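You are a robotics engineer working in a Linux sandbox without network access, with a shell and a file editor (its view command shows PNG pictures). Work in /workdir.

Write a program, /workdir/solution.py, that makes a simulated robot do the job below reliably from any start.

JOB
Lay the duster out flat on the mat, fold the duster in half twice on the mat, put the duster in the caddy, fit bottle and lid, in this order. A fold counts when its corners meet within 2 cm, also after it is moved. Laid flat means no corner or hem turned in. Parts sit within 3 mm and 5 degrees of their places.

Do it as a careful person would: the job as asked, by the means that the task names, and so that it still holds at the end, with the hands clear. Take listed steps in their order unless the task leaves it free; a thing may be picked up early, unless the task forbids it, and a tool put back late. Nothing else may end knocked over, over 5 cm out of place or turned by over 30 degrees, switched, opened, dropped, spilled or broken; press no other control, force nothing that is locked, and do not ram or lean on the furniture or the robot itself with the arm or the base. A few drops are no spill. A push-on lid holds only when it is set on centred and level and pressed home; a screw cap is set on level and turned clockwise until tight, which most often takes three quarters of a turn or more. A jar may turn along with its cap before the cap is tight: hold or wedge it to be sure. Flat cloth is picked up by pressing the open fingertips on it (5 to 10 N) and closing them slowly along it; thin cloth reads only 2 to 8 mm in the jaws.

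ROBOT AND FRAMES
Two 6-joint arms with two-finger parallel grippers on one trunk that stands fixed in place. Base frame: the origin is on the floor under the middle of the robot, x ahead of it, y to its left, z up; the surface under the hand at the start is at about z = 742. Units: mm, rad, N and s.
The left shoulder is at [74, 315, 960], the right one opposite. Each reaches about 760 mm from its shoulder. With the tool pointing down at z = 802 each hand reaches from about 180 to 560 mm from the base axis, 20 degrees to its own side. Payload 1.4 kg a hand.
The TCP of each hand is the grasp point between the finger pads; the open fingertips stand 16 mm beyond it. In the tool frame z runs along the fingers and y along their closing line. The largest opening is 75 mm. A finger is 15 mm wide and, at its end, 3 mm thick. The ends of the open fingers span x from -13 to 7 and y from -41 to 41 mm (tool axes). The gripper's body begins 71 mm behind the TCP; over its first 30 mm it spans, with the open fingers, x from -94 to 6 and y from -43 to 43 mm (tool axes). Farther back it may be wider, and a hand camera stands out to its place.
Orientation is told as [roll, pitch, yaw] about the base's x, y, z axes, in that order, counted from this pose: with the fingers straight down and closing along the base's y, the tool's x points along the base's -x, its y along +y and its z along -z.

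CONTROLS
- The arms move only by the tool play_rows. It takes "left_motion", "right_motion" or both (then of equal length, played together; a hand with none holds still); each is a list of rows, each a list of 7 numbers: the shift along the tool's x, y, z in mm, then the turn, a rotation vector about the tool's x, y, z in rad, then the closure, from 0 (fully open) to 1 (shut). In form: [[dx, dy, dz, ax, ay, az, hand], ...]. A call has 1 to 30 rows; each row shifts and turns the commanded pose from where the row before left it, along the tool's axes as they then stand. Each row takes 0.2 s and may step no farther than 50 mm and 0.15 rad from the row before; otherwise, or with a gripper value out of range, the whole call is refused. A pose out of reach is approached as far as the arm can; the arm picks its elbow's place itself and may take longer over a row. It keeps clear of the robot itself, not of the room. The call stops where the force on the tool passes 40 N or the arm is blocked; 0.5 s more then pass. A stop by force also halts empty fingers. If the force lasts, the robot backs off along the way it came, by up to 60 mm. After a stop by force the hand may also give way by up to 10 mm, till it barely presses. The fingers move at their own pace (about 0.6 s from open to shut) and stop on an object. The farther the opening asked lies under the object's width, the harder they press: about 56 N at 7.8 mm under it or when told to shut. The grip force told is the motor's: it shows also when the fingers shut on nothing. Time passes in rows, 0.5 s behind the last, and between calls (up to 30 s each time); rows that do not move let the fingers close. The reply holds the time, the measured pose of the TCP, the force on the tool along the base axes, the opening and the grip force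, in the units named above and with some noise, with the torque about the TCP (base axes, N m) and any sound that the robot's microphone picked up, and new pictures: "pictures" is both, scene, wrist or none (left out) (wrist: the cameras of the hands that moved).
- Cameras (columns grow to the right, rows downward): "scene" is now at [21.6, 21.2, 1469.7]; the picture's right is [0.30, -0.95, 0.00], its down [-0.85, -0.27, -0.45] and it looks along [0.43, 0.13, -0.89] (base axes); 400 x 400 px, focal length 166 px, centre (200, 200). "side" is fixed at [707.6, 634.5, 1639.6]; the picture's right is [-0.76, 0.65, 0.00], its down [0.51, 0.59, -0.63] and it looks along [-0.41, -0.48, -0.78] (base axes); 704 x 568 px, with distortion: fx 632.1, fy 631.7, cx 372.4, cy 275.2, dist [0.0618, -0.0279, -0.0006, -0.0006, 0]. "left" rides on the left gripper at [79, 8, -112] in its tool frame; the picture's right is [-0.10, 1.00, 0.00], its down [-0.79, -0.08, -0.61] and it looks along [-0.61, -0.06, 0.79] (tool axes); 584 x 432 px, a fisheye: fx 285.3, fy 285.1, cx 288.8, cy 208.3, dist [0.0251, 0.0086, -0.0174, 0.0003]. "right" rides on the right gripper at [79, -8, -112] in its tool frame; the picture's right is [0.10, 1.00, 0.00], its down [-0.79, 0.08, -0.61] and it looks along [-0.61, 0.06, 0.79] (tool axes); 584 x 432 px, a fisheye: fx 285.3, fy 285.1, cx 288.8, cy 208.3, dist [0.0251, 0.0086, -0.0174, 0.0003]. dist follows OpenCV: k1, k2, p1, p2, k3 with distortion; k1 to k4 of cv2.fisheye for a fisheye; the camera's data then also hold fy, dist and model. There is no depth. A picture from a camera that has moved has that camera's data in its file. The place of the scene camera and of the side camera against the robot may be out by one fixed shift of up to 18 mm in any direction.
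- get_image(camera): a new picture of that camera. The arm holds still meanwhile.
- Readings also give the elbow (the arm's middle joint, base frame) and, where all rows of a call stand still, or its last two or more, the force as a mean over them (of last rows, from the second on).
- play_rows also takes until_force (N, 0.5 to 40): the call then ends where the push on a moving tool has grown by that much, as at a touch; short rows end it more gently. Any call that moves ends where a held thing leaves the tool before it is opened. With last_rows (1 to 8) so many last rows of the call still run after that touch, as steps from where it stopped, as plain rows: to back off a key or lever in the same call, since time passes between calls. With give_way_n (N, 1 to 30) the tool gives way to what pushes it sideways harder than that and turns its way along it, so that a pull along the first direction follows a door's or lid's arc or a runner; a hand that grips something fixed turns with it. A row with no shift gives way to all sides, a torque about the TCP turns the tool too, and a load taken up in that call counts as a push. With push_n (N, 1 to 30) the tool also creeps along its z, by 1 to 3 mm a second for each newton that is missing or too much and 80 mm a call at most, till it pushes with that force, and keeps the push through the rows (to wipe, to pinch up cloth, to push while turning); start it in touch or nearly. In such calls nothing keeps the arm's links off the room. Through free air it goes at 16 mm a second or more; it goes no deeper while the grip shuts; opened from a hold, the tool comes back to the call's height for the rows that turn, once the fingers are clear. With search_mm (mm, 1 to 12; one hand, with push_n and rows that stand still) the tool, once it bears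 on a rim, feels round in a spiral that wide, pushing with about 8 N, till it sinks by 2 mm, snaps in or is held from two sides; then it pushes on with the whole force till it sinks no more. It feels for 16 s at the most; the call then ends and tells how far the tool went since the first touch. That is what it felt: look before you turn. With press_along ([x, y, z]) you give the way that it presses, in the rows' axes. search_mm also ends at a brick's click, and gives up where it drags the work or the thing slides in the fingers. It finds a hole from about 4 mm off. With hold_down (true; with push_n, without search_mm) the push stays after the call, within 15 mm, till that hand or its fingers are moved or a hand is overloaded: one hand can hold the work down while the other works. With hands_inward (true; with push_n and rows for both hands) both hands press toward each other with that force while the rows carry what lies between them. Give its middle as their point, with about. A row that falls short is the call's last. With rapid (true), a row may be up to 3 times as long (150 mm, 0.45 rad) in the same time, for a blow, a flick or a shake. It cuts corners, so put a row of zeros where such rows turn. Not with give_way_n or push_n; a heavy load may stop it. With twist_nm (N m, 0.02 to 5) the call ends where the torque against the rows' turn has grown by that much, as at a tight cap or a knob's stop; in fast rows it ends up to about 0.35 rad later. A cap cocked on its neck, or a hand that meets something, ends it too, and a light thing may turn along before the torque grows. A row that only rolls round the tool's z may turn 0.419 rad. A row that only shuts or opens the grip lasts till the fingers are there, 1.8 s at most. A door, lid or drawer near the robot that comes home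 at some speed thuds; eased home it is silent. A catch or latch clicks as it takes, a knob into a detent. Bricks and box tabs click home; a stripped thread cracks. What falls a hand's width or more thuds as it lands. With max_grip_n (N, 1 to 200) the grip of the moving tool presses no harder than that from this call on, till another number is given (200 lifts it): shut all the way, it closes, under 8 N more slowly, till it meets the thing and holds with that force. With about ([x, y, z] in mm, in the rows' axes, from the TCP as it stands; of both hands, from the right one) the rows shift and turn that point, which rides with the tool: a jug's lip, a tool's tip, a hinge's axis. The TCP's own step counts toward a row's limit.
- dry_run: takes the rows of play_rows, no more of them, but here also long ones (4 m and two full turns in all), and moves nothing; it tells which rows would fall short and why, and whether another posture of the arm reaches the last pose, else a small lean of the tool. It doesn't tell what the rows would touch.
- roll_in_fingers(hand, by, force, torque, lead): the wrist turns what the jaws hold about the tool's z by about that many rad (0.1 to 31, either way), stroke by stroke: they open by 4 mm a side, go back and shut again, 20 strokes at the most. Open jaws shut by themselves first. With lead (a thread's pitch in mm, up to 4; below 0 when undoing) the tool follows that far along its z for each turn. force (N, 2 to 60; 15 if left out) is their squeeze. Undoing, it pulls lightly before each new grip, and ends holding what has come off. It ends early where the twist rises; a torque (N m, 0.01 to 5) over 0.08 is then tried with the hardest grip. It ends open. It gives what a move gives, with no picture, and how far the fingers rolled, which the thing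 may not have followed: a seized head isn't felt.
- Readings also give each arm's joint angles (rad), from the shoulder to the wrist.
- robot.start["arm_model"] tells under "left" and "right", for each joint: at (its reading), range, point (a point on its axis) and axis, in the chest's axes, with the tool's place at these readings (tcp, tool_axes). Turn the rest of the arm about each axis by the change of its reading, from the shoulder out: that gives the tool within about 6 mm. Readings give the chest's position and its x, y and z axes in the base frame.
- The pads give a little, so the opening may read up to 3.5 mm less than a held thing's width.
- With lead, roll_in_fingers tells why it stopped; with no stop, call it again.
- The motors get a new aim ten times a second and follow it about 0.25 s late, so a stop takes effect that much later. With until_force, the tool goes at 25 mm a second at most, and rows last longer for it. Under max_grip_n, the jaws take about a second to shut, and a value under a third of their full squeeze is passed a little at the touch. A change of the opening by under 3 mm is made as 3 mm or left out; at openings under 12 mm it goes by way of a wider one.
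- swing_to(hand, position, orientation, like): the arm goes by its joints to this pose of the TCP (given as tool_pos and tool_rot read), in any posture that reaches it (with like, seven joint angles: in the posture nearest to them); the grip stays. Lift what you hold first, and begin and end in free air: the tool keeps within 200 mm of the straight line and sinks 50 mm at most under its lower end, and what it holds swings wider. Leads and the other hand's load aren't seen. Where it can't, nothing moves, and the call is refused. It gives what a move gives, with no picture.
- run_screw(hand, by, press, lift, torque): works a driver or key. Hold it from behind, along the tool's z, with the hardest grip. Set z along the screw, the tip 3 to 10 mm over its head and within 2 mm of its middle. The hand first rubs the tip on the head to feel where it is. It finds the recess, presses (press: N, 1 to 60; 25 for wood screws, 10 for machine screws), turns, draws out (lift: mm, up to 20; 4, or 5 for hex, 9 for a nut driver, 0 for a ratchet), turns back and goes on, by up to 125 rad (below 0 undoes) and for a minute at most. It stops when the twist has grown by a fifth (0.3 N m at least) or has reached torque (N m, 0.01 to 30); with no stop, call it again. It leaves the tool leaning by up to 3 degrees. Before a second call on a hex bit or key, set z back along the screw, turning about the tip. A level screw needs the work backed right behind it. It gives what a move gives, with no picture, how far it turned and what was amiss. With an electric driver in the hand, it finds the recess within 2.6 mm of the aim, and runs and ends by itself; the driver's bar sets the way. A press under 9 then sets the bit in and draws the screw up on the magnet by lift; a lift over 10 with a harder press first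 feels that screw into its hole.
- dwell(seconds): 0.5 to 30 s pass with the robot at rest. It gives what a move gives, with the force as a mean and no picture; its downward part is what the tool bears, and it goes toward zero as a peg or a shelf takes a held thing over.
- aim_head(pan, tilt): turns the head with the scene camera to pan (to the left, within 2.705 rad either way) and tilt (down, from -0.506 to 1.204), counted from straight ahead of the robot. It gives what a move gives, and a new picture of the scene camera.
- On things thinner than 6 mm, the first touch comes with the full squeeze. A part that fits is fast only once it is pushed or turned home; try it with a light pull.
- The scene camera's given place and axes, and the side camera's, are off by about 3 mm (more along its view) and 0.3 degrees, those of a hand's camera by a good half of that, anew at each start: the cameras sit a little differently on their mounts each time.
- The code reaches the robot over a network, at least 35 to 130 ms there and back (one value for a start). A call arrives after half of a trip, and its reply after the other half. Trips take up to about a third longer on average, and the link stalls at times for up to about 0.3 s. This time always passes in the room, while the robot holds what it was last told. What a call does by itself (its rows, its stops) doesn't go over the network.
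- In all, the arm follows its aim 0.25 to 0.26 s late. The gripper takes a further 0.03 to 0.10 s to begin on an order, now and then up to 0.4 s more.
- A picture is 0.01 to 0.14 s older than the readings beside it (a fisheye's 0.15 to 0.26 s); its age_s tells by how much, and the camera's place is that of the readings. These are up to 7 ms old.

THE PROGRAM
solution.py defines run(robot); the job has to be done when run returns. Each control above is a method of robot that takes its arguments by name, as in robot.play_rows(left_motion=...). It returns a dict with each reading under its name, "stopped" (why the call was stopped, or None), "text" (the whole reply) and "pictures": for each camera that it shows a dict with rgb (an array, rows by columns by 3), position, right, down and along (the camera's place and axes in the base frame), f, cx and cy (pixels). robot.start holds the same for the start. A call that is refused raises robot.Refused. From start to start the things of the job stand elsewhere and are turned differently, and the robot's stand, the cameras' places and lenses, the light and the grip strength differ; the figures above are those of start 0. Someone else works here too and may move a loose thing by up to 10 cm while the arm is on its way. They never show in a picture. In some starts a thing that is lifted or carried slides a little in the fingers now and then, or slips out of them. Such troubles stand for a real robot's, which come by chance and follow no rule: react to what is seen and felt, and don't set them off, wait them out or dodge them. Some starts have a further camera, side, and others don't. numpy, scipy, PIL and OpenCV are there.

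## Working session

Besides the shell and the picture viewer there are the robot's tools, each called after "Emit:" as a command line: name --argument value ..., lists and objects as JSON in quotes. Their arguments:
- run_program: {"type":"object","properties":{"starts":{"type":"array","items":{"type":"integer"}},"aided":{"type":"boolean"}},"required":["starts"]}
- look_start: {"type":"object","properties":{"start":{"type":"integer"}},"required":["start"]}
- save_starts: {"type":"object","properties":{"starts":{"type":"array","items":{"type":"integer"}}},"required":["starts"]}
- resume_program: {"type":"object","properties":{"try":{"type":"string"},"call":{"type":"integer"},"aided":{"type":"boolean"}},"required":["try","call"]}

Start 0 reads:
t: 0.0
left_tool_pos: [213.5, 512.8, 972.1]
left_tool_rot: [0.005, 0.005, 0.007]
left_force: [0.5, -0.4, 0.5]
left_torque: [-0.02, 0.0, 0.03]
left_width: 74.9
left_finger_force: 0.1
left_joint angles: [-0.82, 0.07, 0.0, 1.785, 1.286, 1.578, -0.813]
left_elbow: [85.9, 327.8, 1222.9]
right_tool_pos: [271.7, -21.4, 975.6]
right_tool_rot: [0.002, -0.005, 0.012]
right_force: [-0.2, 0.2, -0.7]
right_torque: [0.02, -0.02, 0.01]
right_width: 74.9
right_finger_force: 0.1
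right_joint angles: [0.831, 0.41, 0.0, 1.344, 1.381, 1.573, 0.817]
right_elbow: [144.8, -207.0, 1202.2]
chest position: [0.1, -0.1, 960.1]
chest axes: [[1.0, -0.0002, 0.0], [0.0002, 1.0, 0.0], [0.0, 0.0, 1.0]]
head pan, tilt: [0.304, 1.105]
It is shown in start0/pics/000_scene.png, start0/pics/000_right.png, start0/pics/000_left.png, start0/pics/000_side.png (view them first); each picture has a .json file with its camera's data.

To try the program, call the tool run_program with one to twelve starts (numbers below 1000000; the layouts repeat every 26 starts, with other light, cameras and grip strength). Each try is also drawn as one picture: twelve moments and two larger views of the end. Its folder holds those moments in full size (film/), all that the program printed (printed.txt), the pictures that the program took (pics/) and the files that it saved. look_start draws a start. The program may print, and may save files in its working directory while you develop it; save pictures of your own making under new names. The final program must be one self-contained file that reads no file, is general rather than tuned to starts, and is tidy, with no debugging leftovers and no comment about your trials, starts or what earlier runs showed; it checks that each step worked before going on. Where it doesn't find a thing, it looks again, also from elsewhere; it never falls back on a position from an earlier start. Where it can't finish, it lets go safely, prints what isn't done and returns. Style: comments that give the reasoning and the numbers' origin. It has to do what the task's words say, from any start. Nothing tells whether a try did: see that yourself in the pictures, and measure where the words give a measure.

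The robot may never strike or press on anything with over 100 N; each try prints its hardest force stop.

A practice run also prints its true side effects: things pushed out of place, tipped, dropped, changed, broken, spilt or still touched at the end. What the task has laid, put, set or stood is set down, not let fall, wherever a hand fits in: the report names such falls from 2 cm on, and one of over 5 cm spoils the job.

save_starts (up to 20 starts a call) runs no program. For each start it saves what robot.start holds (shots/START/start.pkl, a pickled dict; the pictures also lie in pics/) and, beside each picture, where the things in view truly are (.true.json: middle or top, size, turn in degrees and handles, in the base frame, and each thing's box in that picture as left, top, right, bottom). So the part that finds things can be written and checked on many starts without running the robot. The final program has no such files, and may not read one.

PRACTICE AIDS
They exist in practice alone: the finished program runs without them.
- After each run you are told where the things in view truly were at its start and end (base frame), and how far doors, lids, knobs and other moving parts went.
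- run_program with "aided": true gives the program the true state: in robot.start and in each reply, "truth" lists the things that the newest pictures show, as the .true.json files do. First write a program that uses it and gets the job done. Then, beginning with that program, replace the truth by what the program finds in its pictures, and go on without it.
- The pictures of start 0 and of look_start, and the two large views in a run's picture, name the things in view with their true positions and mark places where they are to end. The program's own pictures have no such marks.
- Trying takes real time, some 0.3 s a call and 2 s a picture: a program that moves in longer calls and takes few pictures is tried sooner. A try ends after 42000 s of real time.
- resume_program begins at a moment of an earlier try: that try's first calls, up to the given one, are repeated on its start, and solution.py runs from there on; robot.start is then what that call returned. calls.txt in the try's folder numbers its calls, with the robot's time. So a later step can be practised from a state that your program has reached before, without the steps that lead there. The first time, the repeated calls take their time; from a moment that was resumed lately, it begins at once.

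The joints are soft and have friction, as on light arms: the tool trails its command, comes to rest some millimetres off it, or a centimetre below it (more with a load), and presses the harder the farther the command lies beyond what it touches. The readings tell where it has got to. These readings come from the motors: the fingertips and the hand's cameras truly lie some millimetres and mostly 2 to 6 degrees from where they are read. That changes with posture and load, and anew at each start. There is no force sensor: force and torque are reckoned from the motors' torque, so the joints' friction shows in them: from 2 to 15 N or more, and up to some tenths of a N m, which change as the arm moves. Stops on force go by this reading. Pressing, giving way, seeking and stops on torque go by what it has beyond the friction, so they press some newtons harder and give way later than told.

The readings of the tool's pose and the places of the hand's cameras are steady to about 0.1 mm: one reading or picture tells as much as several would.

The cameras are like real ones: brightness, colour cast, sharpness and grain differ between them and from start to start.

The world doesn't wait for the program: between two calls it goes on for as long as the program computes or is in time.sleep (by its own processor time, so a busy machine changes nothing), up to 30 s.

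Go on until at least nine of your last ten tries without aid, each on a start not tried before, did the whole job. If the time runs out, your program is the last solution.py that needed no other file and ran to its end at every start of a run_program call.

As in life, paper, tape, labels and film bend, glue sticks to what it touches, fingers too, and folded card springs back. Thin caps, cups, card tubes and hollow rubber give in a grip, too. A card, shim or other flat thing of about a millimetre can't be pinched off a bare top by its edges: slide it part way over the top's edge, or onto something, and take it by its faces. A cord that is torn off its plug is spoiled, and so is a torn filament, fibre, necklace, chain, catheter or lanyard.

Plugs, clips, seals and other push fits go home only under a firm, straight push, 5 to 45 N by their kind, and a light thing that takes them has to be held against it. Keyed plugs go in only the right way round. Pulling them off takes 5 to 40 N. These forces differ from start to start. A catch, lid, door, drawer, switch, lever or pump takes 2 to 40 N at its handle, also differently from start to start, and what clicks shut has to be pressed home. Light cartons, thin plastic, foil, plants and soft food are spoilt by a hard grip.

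```bash
cd /workdir; ls -laR . | head -50; for f in start0/pics/*.json; do echo $f; cat $f; echo; done; nproc; free -g; python3 -c "import cv2, scipy, numpy, sys; print(cv2.__version__, scipy.__version__, numpy.__version__, sys.version)"
```

```text
.:
total 16
drwxr-xr-x  4 agent agent 4096 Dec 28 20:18 .
drwxr-xr-x 22 root  root  4096 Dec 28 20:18 ..
drwxr-xr-x  2 agent agent 4096 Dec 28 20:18 pics
drwxr-xr-x  3 agent agent 4096 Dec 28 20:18 start0

./pics:
total 8
drwxr-xr-x 2 agent agent 4096 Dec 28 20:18 .
drwxr-xr-x 4 agent agent 4096 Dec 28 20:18 ..

./start0:
total 12
drwxr-xr-x 3 agent agent 4096 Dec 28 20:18 .
drwxr-xr-x 4 agent agent 4096 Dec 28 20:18 ..
drwxr-xr-x 2 agent agent 4096 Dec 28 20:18 pics

./start0/pics:
total 1380
drwxr-xr-x 2 agent agent   4096 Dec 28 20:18 .
drwxr-xr-x 3 agent agent   4096 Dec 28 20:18 ..
-rw-r--r-- 1 agent agent    269 Jan  1  1970 000_left.json
-rw-r--r-- 1 agent agent 338086 Jan  1  1970 000_left.png
-rw-r--r-- 1 agent agent    271 Jan  1  1970 000_right.json
-rw-r--r-- 1 agent agent 331636 Jan  1  1970 000_right.png
-rw-r--r-- 1 agent agent    192 Jan  1  1970 000_scene.json
-rw-r--r-- 1 agent agent 235607 Jan  1  1970 000_scene.png
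-rw-r--r-- 1 agent agent    275 Jan  1  1970 000_side.json
-rw-r--r-- 1 agent agent 478064 Jan  1  1970 000_side.png
start0/pics/000_left.json
{"position": [134.8, 519.6, 1084.7], "right": [0.09, 0.9959, 0.0027], "down": [0.7896, -0.0731, 0.6093], "along": [0.607, -0.0527, -0.793], "f": 285.3, "cx": 288.8, "cy": 208.3, "fy": 285.1, "dist": [0.0251, 0.0086, -0.0174, 0.0003], "model": "fisheye", "age_s": 0.201}
start0/pics/000_right.json
{"position": [191.8, -29.8, 1086.9], "right": [-0.1108, 0.9939, 0.0003], "down": [0.7816, 0.087, 0.6177], "along": [0.6139, 0.0687, -0.7864], "f": 285.3, "cx": 288.8, "cy": 208.3, "fy": 285.1, "dist": [0.0251, 0.0086, -0.0174, 0.0003], "model": "fisheye", "age_s": 0.199}
start0/pics/000_scene.json
{"position": [21.6, 21.2, 1469.7], "right": [0.2994, -0.9541, 0.0], "down": [-0.8525, -0.2675, -0.449], "along": [0.4284, 0.1344, -0.8935], "f": 165.5, "cx": 200.0, "cy": 200.0, "age_s": 0.04}
start0/pics/000_side.json
{"position": [707.6, 634.5, 1639.6], "right": [-0.7588, 0.6514, 0.0], "down": [0.5055, 0.5888, -0.6307], "along": [-0.4108, -0.4785, -0.776], "f": 632.1, "cx": 372.4, "cy": 275.2, "fy": 631.7, "dist": [0.0618, -0.0279, -0.0006, -0.0006, 0], "model": "radial", "age_s": 0.098}
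2
               total        used        free      shared  buff/cache   available
Mem:               3           0           3           0           0           3
Swap:              0           0           0
4.12.0 1.16.1 2.3.5 3.13.15 (main, Aug  5 2026, 12:25:43) [GCC 15.3.0]
```

View /workdir/start0/pics/000_scene.png

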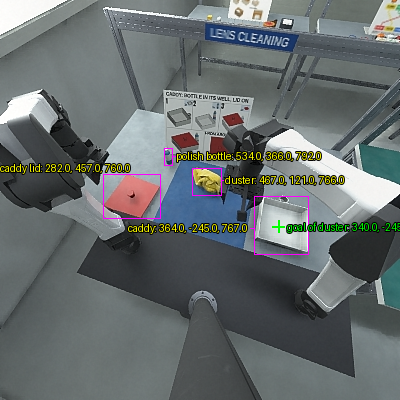

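View /workdir/start0/pics/000_right.png

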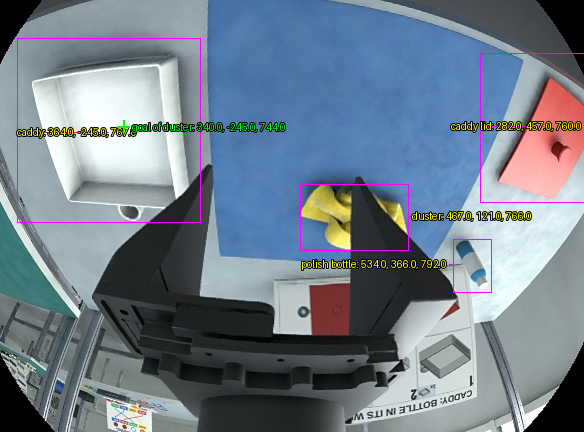

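View /workdir/start0/pics/000_left.png

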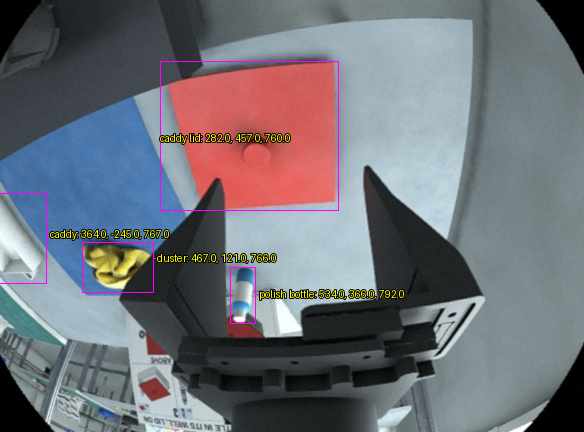

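View /workdir/start0/pics/000_side.png

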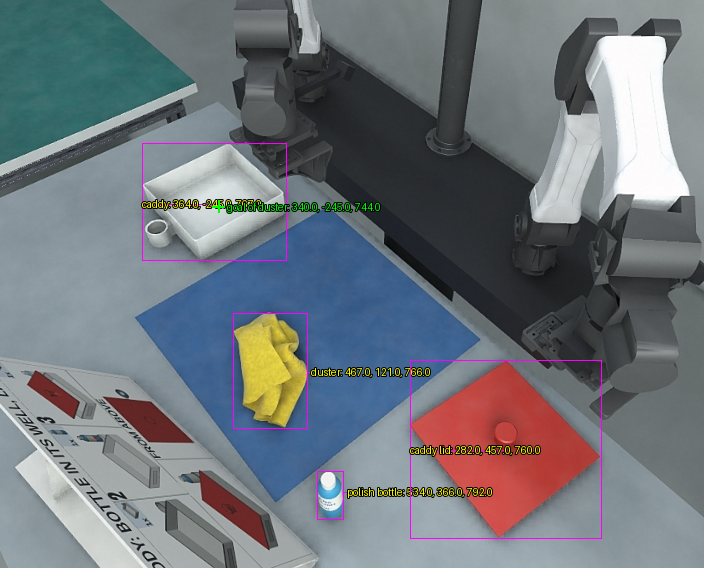

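Emit:
save_starts --starts '[0,1,2,3,4,5,6,7,8,9,10,11,12]'

```text
shots/0: start.pkl, pics/000_scene.true.json, pics/000_right.true.json, pics/000_left.true.json, pics/000_side.true.json
shots/1: start.pkl, pics/000_scene.true.json, pics/000_right.true.json, pics/000_left.true.json, pics/000_side.true.json
shots/2: start.pkl, pics/000_scene.true.json, pics/000_right.true.json, pics/000_left.true.json, pics/000_side.true.json
shots/3: start.pkl, pics/000_scene.true.json, pics/000_right.true.json, pics/000_left.true.json, pics/000_side.true.json
shots/4: start.pkl, pics/000_scene.true.json, pics/000_right.true.json, pics/000_left.true.json, pics/000_side.true.json
shots/5: start.pkl, pics/000_scene.true.json, pics/000_right.true.json, pics/000_left.true.json, pics/000_side.true.json
shots/6: start.pkl, pics/000_scene.true.json, pics/000_right.true.json, pics/000_left.true.json, pics/000_side.true.json
shots/7: start.pkl, pics/000_scene.true.json, pics/000_right.true.json, pics/000_left.true.json, pics/000_side.true.json
shots/8: start.pkl, pics/000_scene.true.json, pics/000_right.true.json, pics/000_left.true.json, pics/000_side.true.json
shots/9: start.pkl, pics/000_scene.true.json, pics/000_right.true.json, pics/000_left.true.json, pics/000_side.true.json
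shots/10: start.pkl, pics/000_scene.true.json, pics/000_right.true.json, pics/000_left.true.json, pics/000_side.true.json
shots/11: start.pkl, pics/000_scene.true.json, pics/000_right.true.json, pics/000_left.true.json, pics/000_side.true.json
shots/12: start.pkl, pics/000_scene.true.json, pics/000_right.true.json, pics/000_left.true.json, pics/000_side.true.json
```

```bash
cd /workdir; ls shots shots/0 shots/0/pics; cat shots/0/pics/000_scene.true.json; echo; python3 -c "
import pickle
d=pickle.load(open('shots/0/start.pkl','rb'))
for k,v in d.items():
    if k!='pictures': print(k, ':', v)
for k,v in d['pictures'].items(): print(k, {a:(b if a!='rgb' else b.shape) for a,b in v.items()})
"
```

```text
shots:
0
1
10
11
12
2
3
4
5
6
7
8
9

shots/0:
pics
start.pkl

shots/0/pics:
000_left.json
000_left.png
000_left.true.json
000_right.json
000_right.png
000_right.true.json
000_scene.json
000_scene.png
000_scene.true.json
000_side.json
000_side.png
000_side.true.json
{"time_s": 0.0, "things": [{"name": "duster", "centre": [467.0, 121.0, 766.0], "corners": [[543.0, 183.0, 746.0], [515.0, 227.0, 743.0], [412.0, 44.0, 755.0], [478.0, 26.0, 743.0]], "top_z": 810.0, "own_corners": [[461.0, 108.0, 743.0], [478.0, 26.0, 743.0], [466.0, 182.0, 780.0], [530.0, 202.0, 743.0]], "lies_open": 0.2, "box": [192, 168, 221, 195]}, {"name": "mat", "top": [380.0, 100.0, 742.0], "size": [410.0, 410.0], "yaw": -90.0}, {"name": "caddy", "top": [340.0, -245.0, 744.0], "size": [188.0, 188.0], "yaw": -90.0}, {"name": "polish bottle", "centre": [534.0, 366.0, 792.0], "size": [32.0, 32.0, 104.0], "yaw": 109.0, "tilt": 0, "foot_top_z": [740.0, 844.0], "box": [164, 148, 172, 165]}, {"name": "caddy lid", "centre": [282.0, 457.0, 760.0], "size": [198.0, 198.0, 40.0], "yaw": -96.0, "tilt": 0, "foot_top_z":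 [740.0, 780.0], "box": [103, 174, 160, 218]}, {"name": "caddy", "centre": [364.0, -245.0, 767.0], "size": [196.0, 244.0, 55.0], "yaw": -90.0, "tilt": 0, "foot_top_z": [740.0, 795.0], "box": [254, 196, 308, 254]}]}
stopped : None
text : t: 0.0
left_tool_pos: [213.5, 512.8, 972.1]
left_tool_rot: [0.005, 0.005, 0.007]
left_force: [0.5, -0.4, 0.5]
left_torque: [-0.02, 0.0, 0.03]
left_width: 74.9
left_finger_force: 0.1
left_joint angles: [-0.82, 0.07, 0.0, 1.785, 1.286, 1.578, -0.813]
left_elbow: [85.9, 327.8, 1222.9]
right_tool_pos: [271.7, -21.4, 975.6]
right_tool_rot: [0.002, -0.005, 0.012]
right_force: [-0.2, 0.2, -0.7]
right_torque: [0.02, -0.02, 0.01]
right_width: 74.9
right_finger_force: 0.1
right_joint angles: [0.831, 0.41, 0.0, 1.344, 1.381, 1.573, 0.817]
right_elbow: [144.8, -207.0, 1202.2]
chest position: [0.1, -0.1, 960.1]
chest axes: [[1.0, -0.0002, 0.0], [0.0002, 1.0, 0.0], [0.0, 0.0, 1.0]]
head pan, tilt: [0.304, 1.105]
t : 0.0
left_tool_pos : [213.5, 512.8, 972.1]
left_tool_rot : [0.005, 0.005, 0.007]
left_force : [0.5, -0.4, 0.5]
left_torque : [-0.02, 0.0, 0.03]
left_width : 74.9
left_finger_force : 0.1
left_joint angles : [-0.82, 0.07, 0.0, 1.785, 1.286, 1.578, -0.813]
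left_elbow : [85.9, 327.8, 1222.9]
right_tool_pos : [271.7, -21.4, 975.6]
right_tool_rot : [0.002, -0.005, 0.012]
right_force : [-0.2, 0.2, -0.7]
right_torque : [0.02, -0.02, 0.01]
right_width : 74.9
right_finger_force : 0.1
right_joint angles : [0.831, 0.41, 0.0, 1.344, 1.381, 1.573, 0.817]
right_elbow : [144.8, -207.0, 1202.2]
chest position : [0.1, -0.1, 960.1]
chest axes : [[1.0, -0.0002, 0.0], [0.0002, 1.0, 0.0], [0.0, 0.0, 1.0]]
head pan, tilt : [0.304, 1.105]
arm_model : {'left': {'at': [-0.82048, 0.07016, 0.0, 1.78512, 1.28613, 1.57743, -0.8128], 'range': [[-2.58309, 3.01942], [-1.53589, 2.05949], [0.0, 0.0], [0.03491, 3.05433], [-1.53589, 1.53589], [0.03491, 3.10669], [-2.05949, 2.05949]], 'point': [[60.0, 300.0, -40.9], [73.7, 314.6, 0.0], [73.7, 314.6, 0.0], [86.3, 328.2, 263.3], [258.1, 512.5, 252.2], [285.0, 541.4, 178.2], [257.9, 512.7, 142.9]], 'axis': [[0.0, 0.0, -1.0], [-0.7315, 0.6819, 0.0], [0.0, 0.0, 0.0], [-0.7315, 0.6819, 0.0], [-0.7315, 0.6819, 0.0], [0.6819, 0.7315, 0.0002], [0.0047, -0.0046, 1.0]], 'slides': [False, False, False, False, False, False, False], 'tcp': [213.3, 512.9, 12.1], 'tool_axes': [[-1.0, -0.0076, 0.0047], [-0.0076, 1.0, 0.0046], [-0.0047, 0.0046, -1.0]]}, 'right': {'at': [0.8306, 0.41085, 0.0, 1.34443, 1.38073, 1.57341, 0.81734], 'range': [[-2.58309, 3.01942], [-1.53589, 2.05949], [0.0, 0.0], [0.03491, 3.05433], [-1.53589, 1.53589], [0.03491, 3.10669], [-2.05949, 2.05949]], 'point': [[60.0, -300.0, -40.9], [73.5, -285.2, 0.0], [73.5, -285.2, 0.0], [144.6, -207.4, 242.0], [314.5, -21.4, 256.1], [341.4, 8.0, 182.3], [315.0, -21.0, 146.8]], 'axis': [[0.0, 0.0, 1.0], [-0.7383, 0.6745, 0.0], [0.0, 0.0, 0.0], [-0.7383, 0.6745, 0.0], [-0.7383, 0.6745, 0.0], [-0.6745, -0.7383, -0.0056], [0.0057, 0.0024, -1.0]], 'slides': [False, False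, False, False, False, False, False], 'tcp': [271.7, -21.3, 15.5], 'tool_axes': [[-0.9999, -0.0132, -0.0058], [-0.0132, 0.9999, 0.0023], [0.0057, 0.0024, -1.0]]}}
scene {'position': array([  21.6,   21.2, 1469.7]), 'right': array([ 0.2994, -0.9541,  0.    ]), 'down': array([-0.8525, -0.2675, -0.449 ]), 'along': array([ 0.4284,  0.1344, -0.8935]), 'f': 165.5, 'cx': 200.0, 'cy': 200.0, 'age_s': 0.04, 'rgb': (400, 400, 3)}
right {'position': array([ 191.8,  -29.8, 1086.9]), 'right': array([-1.108e-01,  9.939e-01,  3.000e-04]), 'down': array([0.7816, 0.087 , 0.6177]), 'along': array([ 0.6139,  0.0687, -0.7864]), 'f': 285.3, 'cx': 288.8, 'cy': 208.3, 'fy': 285.1, 'dist': array([ 0.0251,  0.0086, -0.0174,  0.0003]), 'model': 'fisheye', 'age_s': 0.199, 'rgb': (432, 584, 3)}
left {'position': array([ 134.8,  519.6, 1084.7]), 'right': array([0.09  , 0.9959, 0.0027]), 'down': array([ 0.7896, -0.0731,  0.6093]), 'along': array([ 0.607 , -0.0527, -0.793 ]), 'f': 285.3, 'cx': 288.8, 'cy': 208.3, 'fy': 285.1, 'dist': array([ 0.0251,  0.0086, -0.0174,  0.0003]), 'model': 'fisheye', 'age_s': 0.201, 'rgb': (432, 584, 3)}
side {'position': array([ 707.6,  634.5, 1639.6]), 'right': array([-0.7588,  0.6514,  0.    ]), 'down': array([ 0.5055,  0.5888, -0.6307]), 'along': array([-0.4108, -0.4785, -0.776 ]), 'f': 632.1, 'cx': 372.4, 'cy': 275.2, 'fy': 631.7, 'dist': array([ 0.0618, -0.0279, -0.0006, -0.0006,  0.    ]), 'model': 'radial', 'age_s': 0.098, 'rgb': (568, 704, 3)}
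```

Emit:
save_starts --starts '[13,14,15,16,17,18,19,20,21,22,23,24,25]'

```text
shots/13: start.pkl, pics/000_scene.true.json, pics/000_right.true.json, pics/000_left.true.json, pics/000_side.true.json
shots/14: start.pkl, pics/000_scene.true.json, pics/000_right.true.json, pics/000_left.true.json, pics/000_side.true.json
shots/15: start.pkl, pics/000_scene.true.json, pics/000_right.true.json, pics/000_left.true.json, pics/000_side.true.json
shots/16: start.pkl, pics/000_scene.true.json, pics/000_right.true.json, pics/000_left.true.json, pics/000_side.true.json
shots/17: start.pkl, pics/000_scene.true.json, pics/000_right.true.json, pics/000_left.true.json, pics/000_side.true.json
shots/18: start.pkl, pics/000_scene.true.json, pics/000_right.true.json, pics/000_left.true.json, pics/000_side.true.json
shots/19: start.pkl, pics/000_scene.true.json, pics/000_right.true.json, pics/000_left.true.json, pics/000_side.true.json
shots/20: start.pkl, pics/000_scene.true.json, pics/000_right.true.json, pics/000_left.true.json, pics/000_side.true.json
shots/21: start.pkl, pics/000_scene.true.json, pics/000_right.true.json, pics/000_left.true.json, pics/000_side.true.json
shots/22: start.pkl, pics/000_scene.true.json, pics/000_right.true.json, pics/000_left.true.json, pics/000_side.true.json
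shots/23: start.pkl, pics/000_scene.true.json, pics/000_right.true.json, pics/000_left.true.json, pics/000_side.true.json
shots/24: start.pkl, pics/000_scene.true.json, pics/000_right.true.json, pics/000_left.true.json, pics/000_side.true.json
shots/25: start.pkl, pics/000_scene.true.json, pics/000_right.true.json, pics/000_left.true.json, pics/000_side.true.json
```

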